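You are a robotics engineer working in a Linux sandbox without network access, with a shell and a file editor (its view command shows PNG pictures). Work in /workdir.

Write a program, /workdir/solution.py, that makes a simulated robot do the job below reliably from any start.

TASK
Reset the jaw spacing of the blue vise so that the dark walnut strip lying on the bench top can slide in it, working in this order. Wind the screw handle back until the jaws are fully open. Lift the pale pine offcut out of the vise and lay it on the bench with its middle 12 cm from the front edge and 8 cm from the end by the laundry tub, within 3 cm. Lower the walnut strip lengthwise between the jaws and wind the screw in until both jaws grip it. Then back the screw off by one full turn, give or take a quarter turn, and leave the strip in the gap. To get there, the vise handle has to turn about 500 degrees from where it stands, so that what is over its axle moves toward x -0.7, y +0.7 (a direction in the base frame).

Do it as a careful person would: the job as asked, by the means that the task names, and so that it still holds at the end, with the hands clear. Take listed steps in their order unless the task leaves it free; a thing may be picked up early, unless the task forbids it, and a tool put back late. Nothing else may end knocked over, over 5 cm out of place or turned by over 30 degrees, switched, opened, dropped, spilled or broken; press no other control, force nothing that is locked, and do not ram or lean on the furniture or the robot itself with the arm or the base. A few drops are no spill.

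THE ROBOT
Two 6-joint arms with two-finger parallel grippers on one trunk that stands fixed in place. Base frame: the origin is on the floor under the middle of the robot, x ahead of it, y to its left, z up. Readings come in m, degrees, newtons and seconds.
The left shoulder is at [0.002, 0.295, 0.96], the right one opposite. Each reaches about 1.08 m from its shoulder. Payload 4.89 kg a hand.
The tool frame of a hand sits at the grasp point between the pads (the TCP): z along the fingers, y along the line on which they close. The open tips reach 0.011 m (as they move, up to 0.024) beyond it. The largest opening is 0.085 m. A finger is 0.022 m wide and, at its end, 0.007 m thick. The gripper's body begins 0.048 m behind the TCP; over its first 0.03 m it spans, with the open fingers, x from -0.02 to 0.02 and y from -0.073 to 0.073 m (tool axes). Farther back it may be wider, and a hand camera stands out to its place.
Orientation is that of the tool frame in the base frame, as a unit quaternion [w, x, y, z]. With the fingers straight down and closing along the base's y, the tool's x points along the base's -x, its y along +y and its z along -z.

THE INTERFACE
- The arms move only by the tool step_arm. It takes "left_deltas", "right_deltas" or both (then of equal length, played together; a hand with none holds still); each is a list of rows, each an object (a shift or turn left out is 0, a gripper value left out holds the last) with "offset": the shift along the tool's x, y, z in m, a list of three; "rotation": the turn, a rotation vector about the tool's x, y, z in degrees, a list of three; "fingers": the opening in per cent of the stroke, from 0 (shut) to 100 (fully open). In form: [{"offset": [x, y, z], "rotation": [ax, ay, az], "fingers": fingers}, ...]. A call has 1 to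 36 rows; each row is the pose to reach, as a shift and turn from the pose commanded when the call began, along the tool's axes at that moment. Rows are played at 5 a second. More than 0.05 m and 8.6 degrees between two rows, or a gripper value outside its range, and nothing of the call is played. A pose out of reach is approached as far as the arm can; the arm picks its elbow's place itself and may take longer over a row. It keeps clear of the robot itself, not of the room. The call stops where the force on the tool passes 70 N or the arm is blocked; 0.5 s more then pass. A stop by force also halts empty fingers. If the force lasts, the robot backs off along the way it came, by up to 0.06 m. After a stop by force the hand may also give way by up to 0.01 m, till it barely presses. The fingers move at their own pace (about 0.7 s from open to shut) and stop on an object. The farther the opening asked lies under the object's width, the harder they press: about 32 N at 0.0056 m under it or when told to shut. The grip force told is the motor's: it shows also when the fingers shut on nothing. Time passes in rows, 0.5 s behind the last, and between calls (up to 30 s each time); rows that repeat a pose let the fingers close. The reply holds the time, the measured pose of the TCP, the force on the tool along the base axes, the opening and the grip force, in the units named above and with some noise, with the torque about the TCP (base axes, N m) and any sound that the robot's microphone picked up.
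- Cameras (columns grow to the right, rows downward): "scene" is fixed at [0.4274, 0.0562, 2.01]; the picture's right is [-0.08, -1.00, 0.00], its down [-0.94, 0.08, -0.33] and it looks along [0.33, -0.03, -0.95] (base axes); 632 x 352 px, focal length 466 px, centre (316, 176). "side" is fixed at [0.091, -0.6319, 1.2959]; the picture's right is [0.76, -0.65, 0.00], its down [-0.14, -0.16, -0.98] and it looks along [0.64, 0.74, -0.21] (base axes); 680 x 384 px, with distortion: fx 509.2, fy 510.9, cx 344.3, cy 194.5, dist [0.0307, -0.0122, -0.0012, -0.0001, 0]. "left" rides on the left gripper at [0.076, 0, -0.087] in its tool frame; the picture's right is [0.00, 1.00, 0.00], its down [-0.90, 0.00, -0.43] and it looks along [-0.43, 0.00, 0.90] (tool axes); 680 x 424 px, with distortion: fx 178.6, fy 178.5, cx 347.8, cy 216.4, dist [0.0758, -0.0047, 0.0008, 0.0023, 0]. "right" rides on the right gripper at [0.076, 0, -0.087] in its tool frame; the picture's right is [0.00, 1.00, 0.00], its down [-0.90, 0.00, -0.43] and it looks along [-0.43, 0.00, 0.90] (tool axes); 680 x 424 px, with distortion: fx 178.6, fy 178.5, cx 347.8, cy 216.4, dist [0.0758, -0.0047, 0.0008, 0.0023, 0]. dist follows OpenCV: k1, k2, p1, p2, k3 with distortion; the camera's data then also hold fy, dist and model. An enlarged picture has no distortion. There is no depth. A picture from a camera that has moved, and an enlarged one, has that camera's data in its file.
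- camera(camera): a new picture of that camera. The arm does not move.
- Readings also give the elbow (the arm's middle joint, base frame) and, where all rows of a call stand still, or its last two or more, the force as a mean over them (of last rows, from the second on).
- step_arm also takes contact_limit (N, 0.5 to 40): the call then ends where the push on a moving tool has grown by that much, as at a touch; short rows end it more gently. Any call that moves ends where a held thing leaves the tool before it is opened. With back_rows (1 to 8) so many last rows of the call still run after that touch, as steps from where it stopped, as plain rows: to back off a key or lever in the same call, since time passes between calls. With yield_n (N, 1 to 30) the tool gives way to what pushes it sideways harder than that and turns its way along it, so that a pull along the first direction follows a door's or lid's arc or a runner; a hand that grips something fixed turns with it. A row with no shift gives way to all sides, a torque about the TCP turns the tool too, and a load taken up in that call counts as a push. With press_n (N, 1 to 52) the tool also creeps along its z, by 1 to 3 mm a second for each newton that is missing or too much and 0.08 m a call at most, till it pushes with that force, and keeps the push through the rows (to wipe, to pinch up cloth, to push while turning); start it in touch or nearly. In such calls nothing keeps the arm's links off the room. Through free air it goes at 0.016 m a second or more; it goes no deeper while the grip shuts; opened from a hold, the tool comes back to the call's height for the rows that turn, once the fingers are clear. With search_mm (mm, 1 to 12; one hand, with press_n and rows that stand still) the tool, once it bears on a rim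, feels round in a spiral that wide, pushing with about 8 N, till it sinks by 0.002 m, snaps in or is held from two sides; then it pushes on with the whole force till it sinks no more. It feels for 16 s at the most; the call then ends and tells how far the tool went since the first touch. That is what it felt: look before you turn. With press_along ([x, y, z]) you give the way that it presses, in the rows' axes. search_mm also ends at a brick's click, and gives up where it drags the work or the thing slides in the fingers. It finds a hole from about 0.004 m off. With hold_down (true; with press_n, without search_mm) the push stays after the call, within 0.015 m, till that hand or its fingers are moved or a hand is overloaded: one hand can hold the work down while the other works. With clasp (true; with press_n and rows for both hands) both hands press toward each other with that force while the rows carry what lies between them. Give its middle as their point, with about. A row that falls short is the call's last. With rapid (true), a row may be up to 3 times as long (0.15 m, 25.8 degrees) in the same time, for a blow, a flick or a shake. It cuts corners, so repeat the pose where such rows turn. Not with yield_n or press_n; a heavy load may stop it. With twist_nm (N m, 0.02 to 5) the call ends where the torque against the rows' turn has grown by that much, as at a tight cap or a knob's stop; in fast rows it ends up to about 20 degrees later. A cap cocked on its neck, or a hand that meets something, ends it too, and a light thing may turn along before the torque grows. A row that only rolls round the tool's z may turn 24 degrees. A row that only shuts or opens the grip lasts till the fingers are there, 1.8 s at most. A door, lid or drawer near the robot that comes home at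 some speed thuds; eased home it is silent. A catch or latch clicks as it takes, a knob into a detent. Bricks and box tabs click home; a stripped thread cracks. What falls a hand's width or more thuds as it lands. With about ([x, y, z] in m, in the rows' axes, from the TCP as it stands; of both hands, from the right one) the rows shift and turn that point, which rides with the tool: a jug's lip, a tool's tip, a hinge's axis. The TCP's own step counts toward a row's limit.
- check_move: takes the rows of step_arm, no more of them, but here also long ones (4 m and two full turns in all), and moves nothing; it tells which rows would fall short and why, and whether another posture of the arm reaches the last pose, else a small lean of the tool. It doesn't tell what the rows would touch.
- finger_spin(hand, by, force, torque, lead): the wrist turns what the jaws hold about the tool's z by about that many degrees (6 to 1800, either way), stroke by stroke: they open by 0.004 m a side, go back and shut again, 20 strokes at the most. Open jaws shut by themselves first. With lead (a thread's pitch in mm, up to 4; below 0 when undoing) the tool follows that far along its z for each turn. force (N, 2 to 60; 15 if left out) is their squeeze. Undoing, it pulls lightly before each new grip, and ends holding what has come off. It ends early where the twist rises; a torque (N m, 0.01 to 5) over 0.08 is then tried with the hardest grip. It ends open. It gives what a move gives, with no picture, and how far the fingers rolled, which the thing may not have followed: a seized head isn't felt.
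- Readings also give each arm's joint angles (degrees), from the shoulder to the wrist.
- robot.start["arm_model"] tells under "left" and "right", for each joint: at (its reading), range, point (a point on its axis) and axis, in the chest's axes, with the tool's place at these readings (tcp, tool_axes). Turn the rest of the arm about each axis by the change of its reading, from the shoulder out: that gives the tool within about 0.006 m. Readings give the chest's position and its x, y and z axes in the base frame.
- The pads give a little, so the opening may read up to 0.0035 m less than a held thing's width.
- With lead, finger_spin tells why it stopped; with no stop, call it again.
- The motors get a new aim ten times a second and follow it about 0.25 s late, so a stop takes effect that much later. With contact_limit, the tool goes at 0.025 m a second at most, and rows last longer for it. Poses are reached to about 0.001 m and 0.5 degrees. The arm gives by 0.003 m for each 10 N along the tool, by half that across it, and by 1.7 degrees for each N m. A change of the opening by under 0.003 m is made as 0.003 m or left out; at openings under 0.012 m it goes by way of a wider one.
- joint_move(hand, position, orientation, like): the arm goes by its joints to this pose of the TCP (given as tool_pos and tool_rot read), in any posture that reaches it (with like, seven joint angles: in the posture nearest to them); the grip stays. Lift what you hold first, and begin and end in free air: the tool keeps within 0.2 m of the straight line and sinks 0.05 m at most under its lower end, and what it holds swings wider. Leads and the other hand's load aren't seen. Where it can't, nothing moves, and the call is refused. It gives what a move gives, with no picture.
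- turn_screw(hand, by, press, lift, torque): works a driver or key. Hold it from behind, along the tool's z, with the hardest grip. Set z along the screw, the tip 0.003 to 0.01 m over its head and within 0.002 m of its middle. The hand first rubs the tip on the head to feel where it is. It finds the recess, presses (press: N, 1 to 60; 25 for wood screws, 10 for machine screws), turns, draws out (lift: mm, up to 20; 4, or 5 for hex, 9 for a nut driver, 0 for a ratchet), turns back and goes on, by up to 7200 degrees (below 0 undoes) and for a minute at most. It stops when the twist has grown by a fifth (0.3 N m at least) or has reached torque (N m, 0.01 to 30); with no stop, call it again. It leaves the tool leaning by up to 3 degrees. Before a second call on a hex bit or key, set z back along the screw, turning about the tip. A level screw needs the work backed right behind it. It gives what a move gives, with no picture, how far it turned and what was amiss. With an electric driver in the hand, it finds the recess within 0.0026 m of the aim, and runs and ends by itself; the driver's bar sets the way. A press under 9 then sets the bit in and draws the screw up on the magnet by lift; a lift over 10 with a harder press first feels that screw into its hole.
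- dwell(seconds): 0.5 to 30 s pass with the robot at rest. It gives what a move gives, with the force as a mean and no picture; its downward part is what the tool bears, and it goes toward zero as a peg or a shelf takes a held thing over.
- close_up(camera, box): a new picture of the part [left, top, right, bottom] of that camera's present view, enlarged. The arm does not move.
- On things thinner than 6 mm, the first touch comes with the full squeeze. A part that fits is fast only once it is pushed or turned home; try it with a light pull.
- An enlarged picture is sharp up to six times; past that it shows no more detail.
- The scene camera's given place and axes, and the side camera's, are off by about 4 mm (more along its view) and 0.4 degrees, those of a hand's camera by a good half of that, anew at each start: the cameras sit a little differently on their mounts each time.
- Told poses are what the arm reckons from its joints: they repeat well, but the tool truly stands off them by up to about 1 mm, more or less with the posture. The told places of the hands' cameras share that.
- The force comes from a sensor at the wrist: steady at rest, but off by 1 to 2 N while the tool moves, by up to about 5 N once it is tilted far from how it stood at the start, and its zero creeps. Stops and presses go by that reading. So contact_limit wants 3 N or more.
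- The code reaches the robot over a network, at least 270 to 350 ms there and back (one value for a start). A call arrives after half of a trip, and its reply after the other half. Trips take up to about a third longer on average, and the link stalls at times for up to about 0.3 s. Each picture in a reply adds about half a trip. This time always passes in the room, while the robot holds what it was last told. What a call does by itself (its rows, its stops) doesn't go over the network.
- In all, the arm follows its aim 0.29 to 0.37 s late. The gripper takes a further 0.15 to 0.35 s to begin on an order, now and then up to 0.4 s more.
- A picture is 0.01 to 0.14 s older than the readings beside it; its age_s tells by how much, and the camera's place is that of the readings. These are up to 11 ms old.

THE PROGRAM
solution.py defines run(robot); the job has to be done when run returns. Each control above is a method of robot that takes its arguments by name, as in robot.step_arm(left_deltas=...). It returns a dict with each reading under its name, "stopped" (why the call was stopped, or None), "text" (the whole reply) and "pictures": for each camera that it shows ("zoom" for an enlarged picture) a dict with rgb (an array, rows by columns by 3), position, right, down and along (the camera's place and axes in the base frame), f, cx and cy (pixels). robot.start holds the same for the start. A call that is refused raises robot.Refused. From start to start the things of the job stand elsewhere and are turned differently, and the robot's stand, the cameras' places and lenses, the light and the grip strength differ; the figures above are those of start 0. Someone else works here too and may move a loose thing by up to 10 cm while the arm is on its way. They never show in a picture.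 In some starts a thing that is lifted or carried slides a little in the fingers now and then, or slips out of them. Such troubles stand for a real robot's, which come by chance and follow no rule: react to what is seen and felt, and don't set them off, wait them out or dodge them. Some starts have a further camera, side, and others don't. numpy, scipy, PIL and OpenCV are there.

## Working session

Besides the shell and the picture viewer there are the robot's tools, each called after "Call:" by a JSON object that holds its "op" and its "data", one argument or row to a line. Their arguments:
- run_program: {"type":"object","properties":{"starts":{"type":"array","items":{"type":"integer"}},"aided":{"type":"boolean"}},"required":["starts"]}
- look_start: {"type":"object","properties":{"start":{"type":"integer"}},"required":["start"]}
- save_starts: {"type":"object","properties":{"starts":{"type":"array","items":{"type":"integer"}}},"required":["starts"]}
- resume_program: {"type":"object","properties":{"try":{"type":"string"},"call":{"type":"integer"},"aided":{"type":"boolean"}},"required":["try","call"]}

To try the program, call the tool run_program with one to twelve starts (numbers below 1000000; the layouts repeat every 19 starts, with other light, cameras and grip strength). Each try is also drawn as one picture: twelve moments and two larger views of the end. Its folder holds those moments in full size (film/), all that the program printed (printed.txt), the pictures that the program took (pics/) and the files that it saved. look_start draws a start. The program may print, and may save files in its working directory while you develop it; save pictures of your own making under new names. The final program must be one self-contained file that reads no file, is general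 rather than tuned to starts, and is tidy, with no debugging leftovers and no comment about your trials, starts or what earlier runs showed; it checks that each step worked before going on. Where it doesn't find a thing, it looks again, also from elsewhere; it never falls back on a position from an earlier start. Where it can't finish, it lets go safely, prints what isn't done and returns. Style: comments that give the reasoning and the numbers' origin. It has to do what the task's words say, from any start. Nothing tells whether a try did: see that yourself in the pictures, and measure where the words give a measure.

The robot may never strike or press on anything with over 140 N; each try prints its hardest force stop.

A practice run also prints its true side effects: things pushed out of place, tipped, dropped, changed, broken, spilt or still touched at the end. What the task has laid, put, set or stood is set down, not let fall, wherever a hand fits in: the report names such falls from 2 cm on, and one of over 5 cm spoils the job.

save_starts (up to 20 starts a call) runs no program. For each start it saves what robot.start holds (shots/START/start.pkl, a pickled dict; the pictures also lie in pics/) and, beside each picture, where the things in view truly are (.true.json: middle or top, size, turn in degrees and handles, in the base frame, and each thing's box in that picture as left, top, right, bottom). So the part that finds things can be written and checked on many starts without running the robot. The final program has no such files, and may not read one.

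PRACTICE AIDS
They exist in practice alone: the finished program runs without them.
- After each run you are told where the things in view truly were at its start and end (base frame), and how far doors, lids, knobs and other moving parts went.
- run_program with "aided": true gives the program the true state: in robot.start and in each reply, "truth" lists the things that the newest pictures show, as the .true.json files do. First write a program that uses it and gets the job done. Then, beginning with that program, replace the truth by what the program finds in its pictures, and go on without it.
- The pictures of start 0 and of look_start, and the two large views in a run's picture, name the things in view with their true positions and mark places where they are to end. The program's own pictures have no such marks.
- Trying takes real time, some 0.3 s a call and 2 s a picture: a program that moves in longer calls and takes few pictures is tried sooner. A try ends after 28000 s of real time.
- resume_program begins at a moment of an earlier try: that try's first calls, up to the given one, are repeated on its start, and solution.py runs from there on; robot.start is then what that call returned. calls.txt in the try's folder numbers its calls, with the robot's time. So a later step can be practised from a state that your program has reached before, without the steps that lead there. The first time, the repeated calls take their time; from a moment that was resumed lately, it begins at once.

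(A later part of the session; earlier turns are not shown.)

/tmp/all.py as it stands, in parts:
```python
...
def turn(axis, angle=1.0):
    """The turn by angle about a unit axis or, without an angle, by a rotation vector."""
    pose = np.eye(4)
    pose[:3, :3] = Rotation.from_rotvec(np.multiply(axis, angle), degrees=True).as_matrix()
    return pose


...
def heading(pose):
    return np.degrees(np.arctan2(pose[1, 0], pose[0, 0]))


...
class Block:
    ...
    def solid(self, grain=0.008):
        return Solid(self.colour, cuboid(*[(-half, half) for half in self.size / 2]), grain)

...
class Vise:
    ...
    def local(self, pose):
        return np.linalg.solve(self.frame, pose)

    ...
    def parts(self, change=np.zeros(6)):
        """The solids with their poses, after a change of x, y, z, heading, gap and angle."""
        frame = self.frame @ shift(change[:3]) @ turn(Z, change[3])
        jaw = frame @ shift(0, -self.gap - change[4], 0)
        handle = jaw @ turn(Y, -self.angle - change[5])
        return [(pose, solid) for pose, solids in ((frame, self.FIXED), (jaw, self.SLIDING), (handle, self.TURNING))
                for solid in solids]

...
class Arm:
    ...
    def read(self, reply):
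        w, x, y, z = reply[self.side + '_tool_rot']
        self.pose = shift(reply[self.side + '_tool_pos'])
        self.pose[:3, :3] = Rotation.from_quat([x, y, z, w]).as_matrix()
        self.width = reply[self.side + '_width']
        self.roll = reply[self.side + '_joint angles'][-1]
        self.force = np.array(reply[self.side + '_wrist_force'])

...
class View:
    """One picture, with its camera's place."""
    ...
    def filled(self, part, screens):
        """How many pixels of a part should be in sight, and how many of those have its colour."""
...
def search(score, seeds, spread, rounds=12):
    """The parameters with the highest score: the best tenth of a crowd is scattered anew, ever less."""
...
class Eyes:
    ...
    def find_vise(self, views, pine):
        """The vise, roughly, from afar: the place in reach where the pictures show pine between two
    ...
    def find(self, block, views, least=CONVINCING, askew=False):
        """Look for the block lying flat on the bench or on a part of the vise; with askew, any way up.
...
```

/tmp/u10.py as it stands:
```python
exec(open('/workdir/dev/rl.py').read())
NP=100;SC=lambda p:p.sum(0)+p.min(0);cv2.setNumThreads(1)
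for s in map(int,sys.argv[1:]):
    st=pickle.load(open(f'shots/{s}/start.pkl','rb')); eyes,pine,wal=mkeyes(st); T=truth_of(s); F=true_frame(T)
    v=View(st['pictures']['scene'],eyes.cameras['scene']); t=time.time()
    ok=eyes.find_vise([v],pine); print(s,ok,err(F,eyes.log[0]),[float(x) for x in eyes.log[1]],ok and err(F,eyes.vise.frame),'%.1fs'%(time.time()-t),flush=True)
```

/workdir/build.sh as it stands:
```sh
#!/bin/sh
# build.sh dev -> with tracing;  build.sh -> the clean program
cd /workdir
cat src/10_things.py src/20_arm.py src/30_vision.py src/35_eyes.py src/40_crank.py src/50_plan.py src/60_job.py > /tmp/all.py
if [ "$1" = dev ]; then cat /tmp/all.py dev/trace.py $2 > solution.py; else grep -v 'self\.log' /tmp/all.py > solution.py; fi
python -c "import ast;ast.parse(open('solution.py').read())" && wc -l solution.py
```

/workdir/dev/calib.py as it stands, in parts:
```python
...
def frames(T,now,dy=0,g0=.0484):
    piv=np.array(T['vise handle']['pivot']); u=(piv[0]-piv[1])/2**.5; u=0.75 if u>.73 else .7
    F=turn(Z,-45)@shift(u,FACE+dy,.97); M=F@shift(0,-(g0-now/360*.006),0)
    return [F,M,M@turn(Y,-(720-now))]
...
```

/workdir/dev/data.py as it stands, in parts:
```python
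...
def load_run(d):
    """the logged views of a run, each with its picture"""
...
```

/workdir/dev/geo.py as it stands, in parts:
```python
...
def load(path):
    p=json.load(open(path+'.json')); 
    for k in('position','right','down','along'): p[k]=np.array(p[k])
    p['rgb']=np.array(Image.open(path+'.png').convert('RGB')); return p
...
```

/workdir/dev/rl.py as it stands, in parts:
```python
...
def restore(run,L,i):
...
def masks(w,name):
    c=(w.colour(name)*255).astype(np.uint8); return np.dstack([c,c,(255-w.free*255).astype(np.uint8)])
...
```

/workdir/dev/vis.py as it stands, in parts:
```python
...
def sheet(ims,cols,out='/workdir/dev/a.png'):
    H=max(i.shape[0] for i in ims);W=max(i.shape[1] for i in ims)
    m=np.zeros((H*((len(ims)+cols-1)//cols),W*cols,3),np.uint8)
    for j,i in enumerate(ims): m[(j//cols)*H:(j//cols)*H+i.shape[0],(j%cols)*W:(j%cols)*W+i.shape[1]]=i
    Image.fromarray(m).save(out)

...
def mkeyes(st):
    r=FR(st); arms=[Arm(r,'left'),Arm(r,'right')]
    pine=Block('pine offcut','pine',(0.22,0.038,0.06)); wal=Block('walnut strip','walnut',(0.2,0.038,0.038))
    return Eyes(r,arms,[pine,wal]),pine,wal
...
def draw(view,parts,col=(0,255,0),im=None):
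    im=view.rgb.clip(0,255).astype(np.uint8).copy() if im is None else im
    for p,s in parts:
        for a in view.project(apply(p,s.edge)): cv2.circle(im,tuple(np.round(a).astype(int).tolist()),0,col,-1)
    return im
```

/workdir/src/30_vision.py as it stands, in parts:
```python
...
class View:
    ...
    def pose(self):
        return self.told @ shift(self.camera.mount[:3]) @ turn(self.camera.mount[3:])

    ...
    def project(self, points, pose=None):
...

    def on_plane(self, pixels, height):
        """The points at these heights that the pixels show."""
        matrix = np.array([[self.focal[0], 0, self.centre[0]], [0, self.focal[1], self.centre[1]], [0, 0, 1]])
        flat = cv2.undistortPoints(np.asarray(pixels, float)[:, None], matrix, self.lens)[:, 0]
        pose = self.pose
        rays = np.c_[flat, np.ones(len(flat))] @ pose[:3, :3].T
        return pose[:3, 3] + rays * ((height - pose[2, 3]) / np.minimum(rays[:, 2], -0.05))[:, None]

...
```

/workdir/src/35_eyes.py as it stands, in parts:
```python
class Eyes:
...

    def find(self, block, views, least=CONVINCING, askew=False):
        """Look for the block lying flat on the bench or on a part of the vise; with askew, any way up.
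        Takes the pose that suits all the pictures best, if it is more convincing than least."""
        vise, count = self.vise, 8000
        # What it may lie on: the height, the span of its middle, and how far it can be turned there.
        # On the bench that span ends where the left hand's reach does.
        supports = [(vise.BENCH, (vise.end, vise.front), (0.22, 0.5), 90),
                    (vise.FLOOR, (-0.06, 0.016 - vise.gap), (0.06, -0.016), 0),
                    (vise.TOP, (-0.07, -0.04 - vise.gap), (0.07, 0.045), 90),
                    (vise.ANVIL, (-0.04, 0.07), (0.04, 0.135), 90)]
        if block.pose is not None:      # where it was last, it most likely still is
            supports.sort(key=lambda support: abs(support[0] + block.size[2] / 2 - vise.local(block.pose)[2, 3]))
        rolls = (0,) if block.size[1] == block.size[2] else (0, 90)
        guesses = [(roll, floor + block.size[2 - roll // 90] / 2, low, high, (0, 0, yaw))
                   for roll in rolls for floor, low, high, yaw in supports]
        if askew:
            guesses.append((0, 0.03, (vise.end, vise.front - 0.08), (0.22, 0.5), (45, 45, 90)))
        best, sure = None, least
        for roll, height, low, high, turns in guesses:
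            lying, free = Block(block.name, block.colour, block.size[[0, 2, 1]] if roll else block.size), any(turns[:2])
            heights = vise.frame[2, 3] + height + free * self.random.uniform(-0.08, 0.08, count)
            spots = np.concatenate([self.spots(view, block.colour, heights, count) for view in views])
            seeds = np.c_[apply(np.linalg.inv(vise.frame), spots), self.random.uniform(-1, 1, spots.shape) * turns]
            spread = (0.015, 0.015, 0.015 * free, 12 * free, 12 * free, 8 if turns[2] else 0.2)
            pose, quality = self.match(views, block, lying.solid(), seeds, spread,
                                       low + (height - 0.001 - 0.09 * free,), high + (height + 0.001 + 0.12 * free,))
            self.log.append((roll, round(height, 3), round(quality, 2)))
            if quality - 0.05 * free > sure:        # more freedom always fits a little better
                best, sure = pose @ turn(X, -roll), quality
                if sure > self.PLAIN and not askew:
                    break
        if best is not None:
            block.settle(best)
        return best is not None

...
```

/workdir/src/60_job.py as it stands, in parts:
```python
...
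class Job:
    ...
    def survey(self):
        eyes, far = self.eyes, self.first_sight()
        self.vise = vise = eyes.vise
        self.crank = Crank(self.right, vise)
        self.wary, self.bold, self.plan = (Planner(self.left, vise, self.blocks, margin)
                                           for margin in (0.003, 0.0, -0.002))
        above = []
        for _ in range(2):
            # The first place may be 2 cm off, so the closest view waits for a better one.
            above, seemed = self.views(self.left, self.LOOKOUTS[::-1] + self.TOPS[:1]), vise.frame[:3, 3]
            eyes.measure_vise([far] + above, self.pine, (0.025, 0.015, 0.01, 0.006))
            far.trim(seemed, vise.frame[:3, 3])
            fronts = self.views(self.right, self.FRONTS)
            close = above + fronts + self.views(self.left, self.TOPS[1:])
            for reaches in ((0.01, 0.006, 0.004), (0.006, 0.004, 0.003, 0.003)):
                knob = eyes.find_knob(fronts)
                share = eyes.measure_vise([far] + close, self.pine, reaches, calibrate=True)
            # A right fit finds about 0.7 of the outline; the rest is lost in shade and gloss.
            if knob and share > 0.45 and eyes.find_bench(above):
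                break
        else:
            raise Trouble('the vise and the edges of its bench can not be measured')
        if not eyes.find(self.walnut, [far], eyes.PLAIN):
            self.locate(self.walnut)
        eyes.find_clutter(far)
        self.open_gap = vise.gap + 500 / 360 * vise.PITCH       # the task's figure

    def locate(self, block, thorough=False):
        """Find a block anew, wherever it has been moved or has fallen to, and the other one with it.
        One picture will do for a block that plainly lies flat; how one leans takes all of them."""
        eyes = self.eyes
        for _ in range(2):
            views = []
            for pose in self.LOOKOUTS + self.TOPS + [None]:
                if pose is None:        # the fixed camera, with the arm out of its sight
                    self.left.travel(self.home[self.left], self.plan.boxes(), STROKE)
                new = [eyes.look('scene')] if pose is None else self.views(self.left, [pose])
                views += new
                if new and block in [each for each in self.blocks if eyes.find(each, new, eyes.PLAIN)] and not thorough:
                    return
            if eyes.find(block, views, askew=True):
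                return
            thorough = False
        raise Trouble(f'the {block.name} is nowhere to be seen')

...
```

```bash
cd /workdir && cat dev/trace.py dev/rl.py dev/u5.py dev/u10.py; ls runs | tail -30; nproc
```

```text
# ================= development tracing
import pickle, json, time, traceback
np.set_printoptions(precision=4, suppress=True, linewidth=200)
LOG = []; STATE = dict(tag='start', T={}, job=None)
def _err(a, b):
    o, r = between(a, b); return '[%5.1f %5.1f %5.1f] [%5.1f %5.1f %5.1f]' % (*(o * 1e3), *r)
def _where(block, pose):
    job = STATE['job']; v = job.eyes.vise
    l = v.local(pose); s = '(%.3f %.3f %.3f h%.1f p%.1f)' % (*l[:3, 3], heading(l), -np.degrees(np.arcsin(l[2, 0])))
    x = STATE['T'].get(block.colour + ' offcut')
    if x:
        t = shift(x['centre']) @ turn(Z, x['yaw'])
        if t[:3, 0] @ pose[:3, 0] < 0: t = t @ turn(Z, 180)
        s += ' ERR ' + _err(t, pose) + ' tilt %s' % x['tilt']
    return s
def _wrap(cls, name, after=None, before=None):
    f = getattr(cls, name)
    def g(self, *a, **k):
        if before: before(self, a, k)
        t = time.process_time(); r = f(self, *a, **k)
        if after: after(self, a, k, r, time.process_time() - t)
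        return r
    setattr(cls, name, g)
def _look(self, name):
    r = self.robot.camera(camera=name); p = r['pictures'][name]; arms = [self.arms['left'], self.arms['right']]
    STATE['T'] = {x['name']: x for x in r.get('truth', [])}
    LOG.append(dict(camera=name, tag=STATE['tag'], pic={k: v for k, v in p.items() if k != 'rgb'}, sum=int(p['rgb'].astype(np.int64).sum()),
                    truth=r.get('truth', []), poses=[a.pose for a in arms], widths=[a.width for a in arms], state=pickle.dumps(_state())))
    view = View(p, self.cameras[name], self.arms.get(name))
    if self.vise: self.balance(view)
    return view
def _state():
    job = STATE['job']; v = job.eyes.vise
    return dict(vise=v and dict(v.__dict__), cams={k: (c.mount, c.cast) for k, c in job.eyes.cameras.items()}, blocks=[(b.pose, b.size) for b in job.blocks], held=job.gripped)
Eyes.look = _look
def _flush(e):
    s = json.dumps(e.log); e.log.clear(); return s
_wrap(Job, '__init__', lambda s, a, k, r, t: STATE.update(job=s))
for n in ('survey', 'open_vise', 'lay_pine', 'seat_walnut', 'clamp', 'back_off', 'review', 'stand_down'):
    _wrap(Job, n, before=lambda s, a, k, n=n: (STATE.update(tag=n), print('==', n)))
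_wrap(Eyes, 'find_vise', lambda s, a, k, r, t: print(' find_vise', r, _flush(s), '%.1fs' % t))
def _uv(v):
    l = turn(Z, 45) @ v.frame; return 'uvz %.4f %.4f %.4f h %.2f gap %.1f ang %.1f' % (*l[:3, 3], heading(l), v.gap * 1e3, v.angle)
_wrap(Eyes, 'measure_vise', lambda s, a, k, r, t: len(a[0]) > 1 and print(' measure', len(a[0]), '%.2f' % r, _uv(s.vise), [(c.mount[:3] * 1e3).round(1).tolist() for c in s.cameras.values()], '%.1fs' % t))
_wrap(Eyes, 'find_knob', lambda s, a, k, r, t: print(' knob', r, '%.1f' % s.vise.angle))
_wrap(Eyes, 'find_bench', lambda s, a, k, r, t: print(' bench', r, '%.3f %.3f' % (s.vise.front, s.vise.end), [round(c.cast, 3) for c in s.cameras.values()]))
_wrap(Eyes, 'find_clutter', lambda s, a, k, r, t: print(' clutter', len(s.vise.clutter)))
_wrap(Eyes, 'find', lambda s, a, k, r, t: print('   [%d] find' % (len(LOG) - 1), a[0].colour, r and _where(a[0], a[0].pose), _flush(s), '%.1fs' % t))
_wrap(Eyes, 'find_slip', lambda s, a, k, r, t: print('   [%d] slip' % (len(LOG) - 1), a[0].colour, r, _where(a[0], a[2] @ slipped(a[3], *((0, 0) if r is None else r))), _flush(s), '%.1fs' % t))
_wrap(Eyes, 'confirm', lambda s, a, k, r, t: print('   [%d] confirm' % (len(LOG) - 1), r, _where(a[0], a[0].pose), _flush(s)))
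_wrap(Job, 'pick', lambda s, a, k, r, t: print(' pick', a[0].colour, r, 'width %.4f' % s.left.width, 'grip', _err(a[0].pose, a[1])))
_wrap(Job, 'carry', lambda s, a, k, r, t: print(' carry', r is not None and _where(Block('', '', (0, 0, 0)), r), '%.1fs' % t))
_wrap(Job, 'lower', lambda s, a, k, r, t: print(' lower', r, _err(a[0], s.load.pose)))
_wrap(Job, 'put', lambda s, a, k, r, t: print(' put', r))
_wrap(Job, 'draw_in', lambda s, a, k, r, t: print(' draw_in'))
_wrap(Job, 'let_go', lambda s, a, k, r, t: print(' let_go'))
_wrap(Crank, 'take', lambda s, a, k, r, t: print(' take', r, 'width %.4f' % s.arm.width, 'force', s.arm.force))
_wrap(Crank, 'wind', lambda s, a, k, r, t: print(' wind', r, _uv(s.vise)))
_wrap(Crank, 'blocked', lambda s, a, k, r, t: print('   blocked?', r, '%.1f' % s.vise.angle))
_wrap(Arm, 'play', lambda s, a, k, r, t: r and print('   stop', s.side, r))
_wrap(Arm, 'travel', lambda s, a, k, r, t: r or print('   NO WAY', s.side))
_run = run
def run(robot):
    try: _run(robot)
    except Exception: traceback.print_exc(); print(traceback.format_exc())
    finally: pickle.dump(LOG, open('views.pkl', 'wb'))
exec(open('/workdir/dev/vis.py').read())
import copy
def restore(run,L,i):
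    s=int(run.split('start')[1]); st=pickle.load(open(f'shots/{s%19}/start.pkl','rb'))
    st['pictures']={n:dict(rgb=np.array(Image.open(f'{run}/pics/000_{n}.png').convert('RGB'))) for n in ('scene','left','right')}
    eyes,pine,wal=mkeyes(st); S=pickle.loads(L[i]['state'])
    if S['vise']:
        eyes.vise=Vise(None); eyes.vise.__dict__.update(S['vise'])
    for k,(m,c) in S['cams'].items(): eyes.cameras[k].mount,eyes.cameras[k].cast=m,c
    for b,(p,sz) in zip((pine,wal),S['blocks']): b.pose,b.size=p,sz
    v=mkview(L[i],eyes.cameras)
    if eyes.vise: eyes.balance(v)
    return eyes,pine,wal,v,S['held']
def masks(w,name):
    c=(w.colour(name)*255).astype(np.uint8); return np.dstack([c,c,(255-w.free*255).astype(np.uint8)])
def tpose(x): return shift(x['centre'])@turn(Z,x['yaw'])
exec(open('/workdir/dev/rl.py').read())
cv2.setNumThreads(1)
S=sorted(int(d) for d in os.listdir('shots'))[int(sys.argv[1])::2]
for s in S:
    st=pickle.load(open(f'shots/{s}/start.pkl','rb')); eyes,pine,wal=mkeyes(st); T=truth_of(s); F=true_frame(T)
    v=View(st['pictures']['scene'],eyes.cameras['scene'])
    ok=eyes.find_vise(v,pine); lg=max(eyes.log[0]) if eyes.log else None; eyes.log.clear()
    line='%d %s %.2f %s cast %.3f'%(s,ok,lg,ok and err(F,eyes.vise.frame),v.camera.cast)
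    if ok:
        seemed=eyes.vise.frame[:3,3].copy(); seat=eyes.vise.local(pine.pose); eyes.vise.frame=F; pine.pose=F@seat; v.trim(seemed,F[:3,3]); eyes.vise.front,eyes.vise.end=-.053,-.25
        k=eyes.find(wal,v); eyes.find_clutter(v)
        line+=' wal %.2f %s clutter %d'%(max(l[2] for l in eyes.log),k and berr(T['walnut offcut'],wal.pose),len(eyes.vise.clutter))
    print(line,flush=True)
exec(open('/workdir/dev/rl.py').read())
cv2.setNumThreads(1)
for s in map(int,sys.argv[1:]):
    st=pickle.load(open(f'shots/{s}/start.pkl','rb')); eyes,pine,wal=mkeyes(st); T=truth_of(s); F=true_frame(T)
    v=View(st['pictures']['scene'],eyes.cameras['scene']); t=time.time()
    ok=eyes.find_vise([v],pine); print(s,ok,[float(x) for x in eyes.log],ok and err(F,eyes.vise.frame),'%.1fs'%(time.time()-t),flush=True)
023_start2
023_start4
024_start0
024_start15
024_start4
024_start5
025_start12
025_start17
025_start2
025_start3
025_start6
025_start8
026_start100
026_start101
026_start102
026_start103
033_start1
033_start101
033_start14
033_start16
033_start18
033_start4
033_start60
033_start8
034_start222
034_start231
034_start26
034_start289
034_start52
034_start60
2
```

```bash
cd /workdir && grep -n -- "(-0.[12][0-9]* -0.0[45]" runs/034_start*/printed.txt | head -20; cat dev/vis.py | head -40
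```

```text
runs/034_start222/printed.txt:76:   [36] find pine (-0.204 -0.053 -0.040 h28.4 p-0.0) ERR [ 88.6 -91.4  -1.1] [ -0.0  -0.0  88.6] tilt 0 [[0, -0.04, 0.73]] 0.8s
runs/034_start26/printed.txt:61:   [28] find pine (-0.202 -0.045 -0.051 h30.9 p0.0) ERR [ 79.2 -81.2  -1.6] [  0.0   0.0  89.8] tilt 90 [[0, -0.051, 0.75]] 0.7s
runs/034_start289/printed.txt:66:   [30] find pine (-0.198 -0.043 -0.051 h31.0 p0.0) ERR [-81.3  80.7  -0.8] [  0.0  -0.0 -88.8] tilt 90 [[0, -0.051, 0.74]] 0.6s
runs/034_start289/printed.txt:77:   [35] find pine (-0.201 -0.051 -0.040 h-150.5 p0.0) ERR [-87.1  87.3  10.2] [  0.0   0.0  89.7] tilt 90 [[0, -0.051, 0.68], [0, 0.049, 0.0], [0, 0.054, 0.0], [0, 0.099, 0.0], [90, -0.04, 0.77]] 2.3s
runs/034_start52/printed.txt:80:   [37] find pine (-0.203 -0.055 -0.040 h29.4 p-0.0) ERR [ 90.5 -91.6  -0.4] [ -0.0  -0.0  89.6] tilt 0 [[0, -0.04, 0.82]] 0.8s
import sys; sys.path.insert(0,'/workdir/dev'); from data import *
import time
np.set_printoptions(precision=4,suppress=True,linewidth=200)
def src(*names): return ''.join(open('/workdir/src/'+f).read() for f in names)
exec(src('10_things.py','20_arm.py','30_vision.py','35_eyes.py'))
class FA:
    def __init__(s,pose,width): s.pose,s.width=pose,width
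def mkview(v,cams):
    n=v['camera']; k={'left':0,'right':1}.get(n)
    return View(v['pic'],cams[n],None if k is None else FA(v['poses'][k],v['widths'][k]))
def newcams(): return dict(left=Camera(0.0025,0.25),right=Camera(0.0025,0.25),scene=Camera(0.0045,0.4),side=Camera(0.0045,0.4))
def sheet(ims,cols,out='/workdir/dev/a.png'):
    H=max(i.shape[0] for i in ims);W=max(i.shape[1] for i in ims)
    m=np.zeros((H*((len(ims)+cols-1)//cols),W*cols,3),np.uint8)
    for j,i in enumerate(ims): m[(j//cols)*H:(j//cols)*H+i.shape[0],(j%cols)*W:(j%cols)*W+i.shape[1]]=i
    Image.fromarray(m).save(out)

class FR:
    def __init__(s,start): s.start=start
def mkeyes(st):
    r=FR(st); arms=[Arm(r,'left'),Arm(r,'right')]
    pine=Block('pine offcut','pine',(0.22,0.038,0.06)); wal=Block('walnut strip','walnut',(0.2,0.038,0.038))
    return Eyes(r,arms,[pine,wal]),pine,wal
def truth_of(s):
    T={}
    for f in glob.glob(f'/workdir/shots/{s}/pics/*.true.json'):
        d=json.load(open(f)); d=d if isinstance(d,list) else d.get('things',d)
        T.update({x['name']:x for x in d})
    return T
def true_frame(T):
    piv=np.array(T['vise handle']['pivot']); u=(piv[0]-piv[1])/2**.5
    return turn(Z,-45)@shift(0.75 if u>.73 else .7,.573,.97)
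def err(a,b):
    o,r=between(a,b); return '[%5.1f %5.1f %5.1f] [%5.1f %5.1f %5.1f]'%(*(o*1e3),*r)
def berr(x,pose):
    t=shift(x['centre'])@turn(Z,x['yaw'])
    if t[:3,0]@pose[:3,0]<0: t=t@turn(Z,180)
    return err(t,pose)
def draw(view,parts,col=(0,255,0),im=None):
    im=view.rgb.clip(0,255).astype(np.uint8).copy() if im is None else im
```

```bash
cd /workdir && cat > dev/u14.py <<'EOF'
exec(open('/workdir/dev/rl.py').read())
ims=[]
for run,i in (('runs/034_start222',36),('runs/034_start52',37)):
    L=load_run(run); eyes,pine,wal,v,_=restore(run,L,i)
    ok=eyes.find(pine,[v],eyes.PLAIN); print(ok,eyes.log,eyes.vise.local(pine.pose)[:3,3])
    print(v.filled((pine.pose,pine.solid()),eyes.vise.parts()))
    ims+=[draw(v,[(pine.pose,pine.solid())]),masks(v,'pine')]
sheet(ims,2)
EOF
python dev/u14.py
```

```text
True [(0, np.float64(-0.04), np.float64(0.72))] [-0.2036 -0.0547 -0.04  ]
(np.float64(300.08441060521574), np.float64(299.06829542378813))
True [(0, np.float64(-0.04), np.float64(0.82))] [-0.2032 -0.0553 -0.04  ]
(np.float64(790.1627862131303), np.float64(773.4446215534726))
```

View /workdir/dev/a.png

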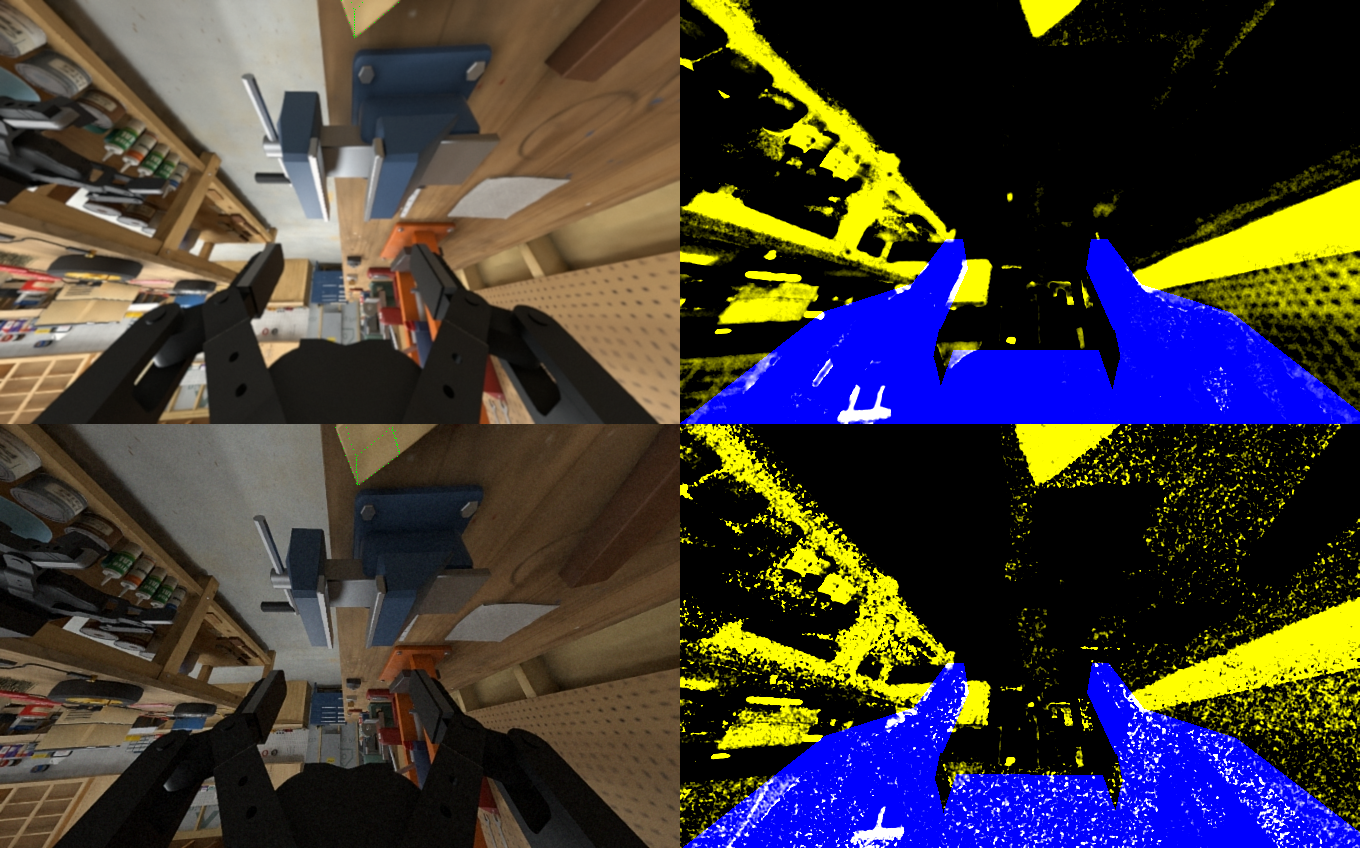

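```bash
cd /workdir && python - <<'EOF'
import re
p='src/30_vision.py'; s=open(p).read()
s=s.replace('''    def on_plane(self, pixels, height):''','''    def frames(self, point):
        pixel = self.project(point)
        return (pixel > 0).all() and (pixel < self.light.shape[::-1]).all()

    def on_plane(self, pixels, height):''')
open(p,'w').write(s)
p='src/35_eyes.py'; s=open(p).read()
s=s.replace('''    def find(self, block, views, least=CONVINCING, askew=False):
        """Look for the block lying flat on the bench or on a part of the vise; with askew, any way up.
        Takes the pose that suits all the pictures best, if it is more convincing than least."""
''','''    def find(self, block, views, plainly=False, askew=False):
        """Look for the block lying flat on the bench or on a part of the vise; with askew, any way up.
        Takes the pose that suits all the pictures best, if it is convincing. To be seen plainly, its
        middle has to be in a picture too: a corner at the edge of one fits more than one heading."""
''')
s=s.replace('''        best, sure = None, least
''','''        best, sure = None, self.PLAIN if plainly else self.CONVINCING
''')
s=s.replace('''            if quality - 0.05 * free > sure:        # more freedom always fits a little better
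''','''            # More freedom always fits a little better.
            if quality - 0.05 * free > sure and (not plainly or any(view.frames(pose[:3, 3]) for view in views)):
''')
open(p,'w').write(s)
p='src/60_job.py'; s=open(p).read()
s=s.replace("eyes.find(self.walnut, [far], eyes.PLAIN)","eyes.find(self.walnut, [far], plainly=True)")
s=s.replace('''                if new and block in [each for each in self.blocks if eyes.find(each, new, eyes.PLAIN)] and not thorough:
                    return
''','''                seen = [each for each in self.blocks if new and eyes.find(each, new, plainly=True)]
                if block in seen and not thorough:
                    return
''')
open(p,'w').write(s)
EOF
grep -n "PLAIN" src/*.py; sed -i 's/eyes.PLAIN/True/' dev/u14.py; python dev/u14.py
sed -i 's/find_vise(v,pine); lg=max(eyes.log\[0\])/find_vise([v],pine); lg=max(eyes.log)/; s/eyes.find(wal,v)/eyes.find(wal,[v],True)/' dev/u5.py
(python dev/u5.py 0 > /tmp/u5_0.txt 2>&1 &) ; (python dev/u5.py 1 > /tmp/u5_1.txt 2>&1 &) ; sleep 400; wc -l /tmp/u5_?.txt
```

```text
src/35_eyes.py:6:    PLAIN = 0.7             # a match that needs no second picture
src/35_eyes.py:214:        best, sure = None, self.PLAIN if plainly else self.CONVINCING
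src/35_eyes.py:227:                if sure > self.PLAIN and not askew:
False [(0, np.float64(-0.04), np.float64(0.72)), (0, np.float64(0.06), 0.0), (0, np.float64(0.065), 0.0), (0, np.float64(0.11), np.float64(0.02)), (90, np.float64(-0.051), np.float64(0.73)), (90, np.float64(0.049), 0.0), (90, np.float64(0.054), 0.0), (90, np.float64(0.099), 0.0)] [-0.1692  0.0681 -0.04  ]
(np.float64(235.71726163850963), np.float64(225.08440688106714))
False [(0, np.float64(-0.04), np.float64(0.82)), (0, np.float64(0.06), 0.0), (0, np.float64(0.065), 0.0), (0, np.float64(0.11), 0.0), (90, np.float64(-0.051), np.float64(0.79)), (90, np.float64(0.049), 0.0), (90, np.float64(0.054), 0.0), (90, np.float64(0.099), 0.0)] [-0.1682  0.068  -0.04  ]
(np.float64(944.9221879855606), np.float64(941.4408874384033))
   89 /tmp/u5_0.txt
   88 /tmp/u5_1.txt
  177 total
```

```bash
cd /workdir && cat /tmp/u5_?.txt | python -c "
import sys,re
rows=[l for l in sys.stdin]
bad=[l for l in rows if l.split()[1]!='True']; print('notfound',bad)
import numpy as np
sh=[float(l.split()[2]) for l in rows]; print('share min',sorted(sh)[:8])
E=[];W=[];Q=[]
for l in rows:
    b=re.findall(r'\[([^\]]*)\]',l)
    E.append([float(x) for x in (b[0]+' '+b[1]).split()])
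    Q.append(float(re.search(r'wal (\S+)',l).group(1)))
    if len(b)>2: W.append([float(x) for x in (b[2]+' '+b[3]).split()])
    else: print('no walnut',l.strip())
print(np.abs(E).max(0),np.abs(W).max(0),sorted(Q)[:10])
"
```

```text
notfound []
share min [0.57, 0.58, 0.59, 0.59, 0.6, 0.61, 0.61, 0.62]
[18.  12.1 22.3  0.   0.   0.9] [4.2 7.9 0.  0.  0.  1.6] [0.77, 0.77, 0.8, 0.81, 0.82, 0.83, 0.84, 0.84, 0.85, 0.85]
```

```bash
cd /workdir && ./build.sh && grep -n "log\b" solution.py; python -m pyflakes solution.py 2>/dev/null; awk 'length>125' solution.py | wc -l; rm -rf dev/src_035; cp -r src dev/src_035
```

```text
1717 solution.py
478:    tints, bins = np.log(pixels[:, ::2] / pixels[:, 1:2]), np.linspace(-0.5, 0.5, 201)
505:        logs = np.log(cv2.GaussianBlur(self.rgb, (0, 0), 0.7) + 8)          # the 8 tames the grain in the dark
1
```

Call:
{"op": "run_program", "data": {
  "starts": [300,301,302,303,304,305]
}}

```text
start 300: the program ran to its end; ended at 613 s after 203 calls; force stops 0; side effects: none; picture: runs/035_start300/film.png
truly, at the start (base frame, m): vise handle middle [0.813, -0.161, 0.96], turned to 499.8 degrees (shut 0.0, open 2820.0); pine offcut middle [0.887, -0.103, 1.03], turned 135.0 degrees; machine bench front top [1.86, -0.969, 0.9], turned 135.0 degrees; walnut offcut middle [1.041, 0.161, 0.919], turned 91.0 degrees
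truly, at the end (base frame, m): vise handle middle [0.817, -0.171, 0.985], turned to 264.8 degrees (shut 0.0, open 2820.0); pine offcut middle [0.827, 0.075, 0.93], turned -105.0 degrees; machine bench front top [1.86, -0.969, 0.9], turned 135.0 degrees; walnut offcut middle [0.874, -0.099, 1.019], turned 135.0 degrees; vise jaws top [0.884, -0.106, 1.0], turned -45.0 degrees
truly, parts that move: vise handle turns from 0 (shut) to 2820 (open) degrees: 499.8 at the start, -0 to 623.8 on the way, 264.8 at the end; vise jaw slides from 0 (shut) to 47 (open) mm: 8.3 at the start, -0 to 10.4 on the way, 4.4 at the end; second caliper slider slides from 0 (shut) to 130 (open) mm: -0 at the start, -0 to -0 on the way, -0 at the end; third adjustable wrench jaw slides from 0 (shut) to 27 (open) mm: 0 at the start, 0 to 0 on the way, 0 at the end; air filter fan turns from 0 (shut) to 360 (open) degrees: -0 at the start, -0 to -0 on the way, -0 at the end

start 301: the program ran to its end; ended at 390 s after 157 calls; force stops 0; side effects: none; picture: runs/035_start301/film.png
truly, at the start (base frame, m): vise handle middle [0.813, -0.161, 0.96], turned to 499.8 degrees (shut 0.0, open 2820.0); pine offcut middle [0.887, -0.103, 1.03], turned 135.0 degrees; machine bench front top [1.86, -0.969, 0.9], turned 135.0 degrees; walnut offcut middle [1.009, 0.122, 0.919], turned 135.0 degrees
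truly, at the end (base frame, m): vise handle middle [0.817, -0.171, 0.985], turned to 264.6 degrees (shut 0.0, open 2820.0); pine offcut middle [0.83, 0.079, 0.93], turned 75.0 degrees; machine bench front top [1.86, -0.969, 0.9], turned 135.0 degrees; walnut offcut middle [0.875, -0.099, 1.019], turned 135.0 degrees; vise jaws top [0.884, -0.106, 1.0], turned -45.0 degrees
truly, parts that move: vise handle turns from 0 (shut) to 2820 (open) degrees: 499.8 at the start, -0 to 623.8 on the way, 264.6 at the end; vise jaw slides from 0 (shut) to 47 (open) mm: 8.3 at the start, -0 to 10.4 on the way, 4.4 at the end; third adjustable wrench jaw slides from 0 (shut) to 27 (open) mm: 0 at the start, 0 to 0 on the way, 0 at the end; second caliper slider slides from 0 (shut) to 130 (open) mm: -0 at the start, -0 to -0 on the way, -0 at the end; air filter fan turns from 0 (shut) to 360 (open) degrees: -0 at the start, -0 to -0 on the way, -0 at the end

start 302: the program ran to its end; ended at 412 s after 159 calls; force stops 0; side effects: none; picture: runs/035_start302/film.png
truly, at the start (base frame, m): vise handle middle [0.813, -0.161, 0.96], turned to 499.8 degrees (shut 0.0, open 2820.0); pine offcut middle [0.887, -0.103, 1.03], turned 135.0 degrees; machine bench front top [1.86, -0.969, 0.9], turned 135.0 degrees; walnut offcut middle [1.034, 0.188, 0.919], turned 171.0 degrees
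truly, at the end (base frame, m): vise handle middle [0.817, -0.171, 0.985], turned to 264.4 degrees (shut 0.0, open 2820.0); pine offcut middle [0.83, 0.077, 0.93], turned 75.0 degrees; machine bench front top [1.86, -0.969, 0.9], turned 135.0 degrees; walnut offcut middle [0.875, -0.099, 1.019], turned 135.0 degrees; vise jaws top [0.884, -0.106, 1.0], turned -45.0 degrees
truly, parts that move: vise handle turns from 0 (shut) to 2820 (open) degrees: 499.8 at the start, -0 to 623.9 on the way, 264.4 at the end; vise jaw slides from 0 (shut) to 47 (open) mm: 8.3 at the start, -0 to 10.4 on the way, 4.4 at the end; second caliper slider slides from 0 (shut) to 130 (open) mm: -0 at the start, -0 to -0 on the way, -0 at the end; air filter fan turns from 0 (shut) to 360 (open) degrees: -0 at the start, -0 to -0 on the way, -0 at the end; third adjustable wrench jaw slides from 0 (shut) to 27 (open) mm: 0 at the start, 0 to 0 on the way, 0 at the end; air filter speed dial turns from 0 (shut) to 120 (open) degrees: -0 at the start, -0 to -0 on the way, -0 at the end

start 303: the program ran to its end; ended at 421 s after 162 calls; force stops 0; side effects: none; picture: runs/035_start303/film.png
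truly, at the start (base frame, m): vise handle middle [0.813, -0.161, 0.96], turned to 499.8 degrees (shut 0.0, open 2820.0); pine offcut middle [0.887, -0.103, 1.03], turned 135.0 degrees; machine bench front top [1.86, -0.969, 0.9], turned 135.0 degrees; walnut offcut middle [1.015, 0.117, 0.919], turned 131.0 degrees
truly, at the end (base frame, m): vise handle middle [0.817, -0.171, 0.985], turned to 265.0 degrees (shut 0.0, open 2820.0); pine offcut middle [0.827, 0.075, 0.93], turned 75.0 degrees; machine bench front top [1.86, -0.969, 0.9], turned 135.0 degrees; walnut offcut middle [0.874, -0.099, 1.019], turned 135.0 degrees; vise jaws top [0.884, -0.106, 1.0], turned -45.0 degrees
truly, parts that move: vise handle turns from 0 (shut) to 2820 (open) degrees: 499.8 at the start, -0 to 624.4 on the way, 265 at the end; vise jaw slides from 0 (shut) to 47 (open) mm: 8.3 at the start, -0 to 10.4 on the way, 4.4 at the end; second caliper slider slides from 0 (shut) to 130 (open) mm: -0 at the start, -0 to -0 on the way, -0 at the end; third adjustable wrench jaw slides from 0 (shut) to 27 (open) mm: 0 at the start, 0 to 0 on the way, 0 at the end; air filter fan turns from 0 (shut) to 360 (open) degrees: -0 at the start, -0 to -0 on the way, -0 at the end

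start 304: the program ran to its end; ended at 427 s after 167 calls; force stops 0; side effects: none; picture: runs/035_start304/film.png
truly, at the start (base frame, m): vise handle middle [0.813, -0.161, 0.96], turned to 499.8 degrees (shut 0.0, open 2820.0); pine offcut middle [0.887, -0.103, 1.03], turned 135.0 degrees; machine bench front top [1.86, -0.969, 0.9], turned 135.0 degrees; walnut offcut middle [1.059, 0.195, 0.919], turned -121.0 degrees
truly, at the end (base frame, m): vise handle middle [0.817, -0.171, 0.985], turned to 264.9 degrees (shut 0.0, open 2820.0); pine offcut middle [0.828, 0.074, 0.93], turned 75.0 degrees; machine bench front top [1.86, -0.969, 0.9], turned 135.0 degrees; walnut offcut middle [0.878, -0.102, 1.019], turned 135.0 degrees; vise jaws top [0.884, -0.106, 1.0], turned -45.0 degrees
truly, parts that move: vise handle turns from 0 (shut) to 2820 (open) degrees: 499.8 at the start, -0 to 624.2 on the way, 264.9 at the end; vise jaw slides from 0 (shut) to 47 (open) mm: 8.3 at the start, 0 to 10.4 on the way, 4.4 at the end; second caliper slider slides from 0 (shut) to 130 (open) mm: -0 at the start, -0 to -0 on the way, -0 at the end; air filter fan turns from 0 (shut) to 360 (open) degrees: -0 at the start, -0 to -0 on the way, -0 at the end; third adjustable wrench jaw slides from 0 (shut) to 27 (open) mm: 0 at the start, 0 to 0 on the way, 0 at the end; air filter speed dial turns from 0 (shut) to 120 (open) degrees: -0 at the start, -0 to -0 on the way, -0 at the end

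start 305: the program did not end by itself; ended at 1 s after 1 calls; force stops 0; side effects: none; picture: runs/035_start305/film.png
truly, at the start (base frame, m): vise handle middle [0.813, -0.161, 0.96], turned to 499.8 degrees (shut 0.0, open 2820.0); pine offcut middle [0.887, -0.103, 1.03], turned 135.0 degrees; walnut offcut middle [1.059, 0.185, 0.919], turned 10.0 degrees
truly, at the end (base frame, m): vise handle middle [0.813, -0.161, 0.96], turned to 499.8 degrees (shut 0.0, open 2820.0); pine offcut middle [0.887, -0.103, 1.03], turned 135.0 degrees; walnut offcut middle [1.059, 0.185, 0.919], turned 10.0 degrees
truly, parts that move: vise handle turns from 0 (shut) to 2820 (open) degrees: 499.8 at the start, 499.8 to 499.8 on the way, 499.8 at the end
```

```bash
cd /workdir && ls runs/035_start305 runs/035_start305/*; cat runs/035_start305/printed.txt runs/035_start305/calls.txt; cat runs/035_start30[0-4]/printed.txt; free -m
```

```text
runs/035_start305/calls.txt
runs/035_start305/film.png
runs/035_start305/printed.txt
runs/035_start305/solution.py

runs/035_start305:
calls.txt
film
film.png
pics
printed.txt
solution.py

runs/035_start305/film:
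00_0s.png
01_0s.png
02_0s.png
03_0s.png
04_0s.png
05_0s.png
06_0s.png
07_0s.png
08_0s.png
09_1s.png
10_1s.png
11_1s.png

runs/035_start305/pics:
000_left.json
000_left.png
000_right.json
000_right.png
000_scene.json
000_scene.png
000_side.json
000_side.png
001_scene.json
001_scene.png
1 0.3 s camera
               total        used        free      shared  buff/cache   available
Mem:            3984         340        3638          13         230        3644
Swap:              0           0           0
```

```bash
cd /workdir && cat > dev/u15.py <<'EOF'
import resource, faulthandler; faulthandler.enable()
exec(open('/workdir/dev/rl.py').read())
run='runs/035_start305'
st=pickle.load(open('shots/1/start.pkl','rb'))
def pic(n):
    d=json.load(open(f'{run}/pics/{n}.json')); d['rgb']=np.array(Image.open(f'{run}/pics/{n}.png').convert('RGB')); return d
print(open(f'{run}/pics/001_scene.json').read())
st['pictures']={n:pic('000_'+n) for n in ('scene','left','right')}
eyes,pine,wal=mkeyes(st); t=time.time()
v=View(pic('001_scene'),eyes.cameras['scene'])
print(eyes.find_vise([v],pine),eyes.log,time.time()-t, resource.getrusage(0).ru_maxrss/1e3)
print(turn(Z,45)@eyes.vise.frame)
EOF
python dev/u15.py; dmesg 2>/dev/null | tail; ls -la --time-style=full-iso runs/035_start30*/calls.txt runs/035_start305/pics
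```

```text
{"position": [0.5415, 0.0829, 2.03], "right": [-0.2591, -0.9659, 0.0], "down": [-0.939, 0.2519, -0.2341], "along": [0.2262, -0.0607, -0.9722], "f": 483.6, "cx": 316.0, "cy": 176.0, "age_s": 0.026}
True [np.float64(0.71)] 3.053428888320923 1395.976
[[ 1.      0.0013  0.      0.698 ]
 [-0.0013  1.      0.      0.5754]
 [ 0.      0.      1.      0.972 ]
 [ 0.      0.      0.      1.    ]]
-rw-r--r-- 1 agent agent 4035 1970-01-01 00:00:00.000000000 +0000 runs/035_start300/calls.txt
-rw-r--r-- 1 agent agent 3100 1970-01-01 00:00:00.000000000 +0000 runs/035_start301/calls.txt
-rw-r--r-- 1 agent agent 3144 1970-01-01 00:00:00.000000000 +0000 runs/035_start302/calls.txt
-rw-r--r-- 1 agent agent 3205 1970-01-01 00:00:00.000000000 +0000 runs/035_start303/calls.txt
-rw-r--r-- 1 agent agent 3304 1970-01-01 00:00:00.000000000 +0000 runs/035_start304/calls.txt
-rw-r--r-- 1 agent agent   15 1970-01-01 00:00:00.000000000 +0000 runs/035_start305/calls.txt

runs/035_start305/pics:
total 1864
drwxr-xr-x 2 agent agent   4096 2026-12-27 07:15:44.308580538 +0000 .
drwxr-xr-x 4 agent agent   4096 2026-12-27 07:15:58.873590698 +0000 ..
-rw-r--r-- 1 agent agent    275 1970-01-01 00:00:00.000000000 +0000 000_left.json
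-rw-r--r-- 1 agent agent 421414 1970-01-01 00:00:00.000000000 +0000 000_left.png
-rw-r--r-- 1 agent agent    274 1970-01-01 00:00:00.000000000 +0000 000_right.json
-rw-r--r-- 1 agent agent 385083 1970-01-01 00:00:00.000000000 +0000 000_right.png
-rw-r--r-- 1 agent agent    196 1970-01-01 00:00:00.000000000 +0000 000_scene.json
-rw-r--r-- 1 agent agent 324759 1970-01-01 00:00:00.000000000 +0000 000_scene.png
-rw-r--r-- 1 agent agent    278 1970-01-01 00:00:00.000000000 +0000 000_side.json
-rw-r--r-- 1 agent agent 413228 1970-01-01 00:00:00.000000000 +0000 000_side.png
-rw-r--r-- 1 agent agent    196 1970-01-01 00:00:00.000000000 +0000 001_scene.json
-rw-r--r-- 1 agent agent 324948 1970-01-01 00:00:00.000000000 +0000 001_scene.png
```

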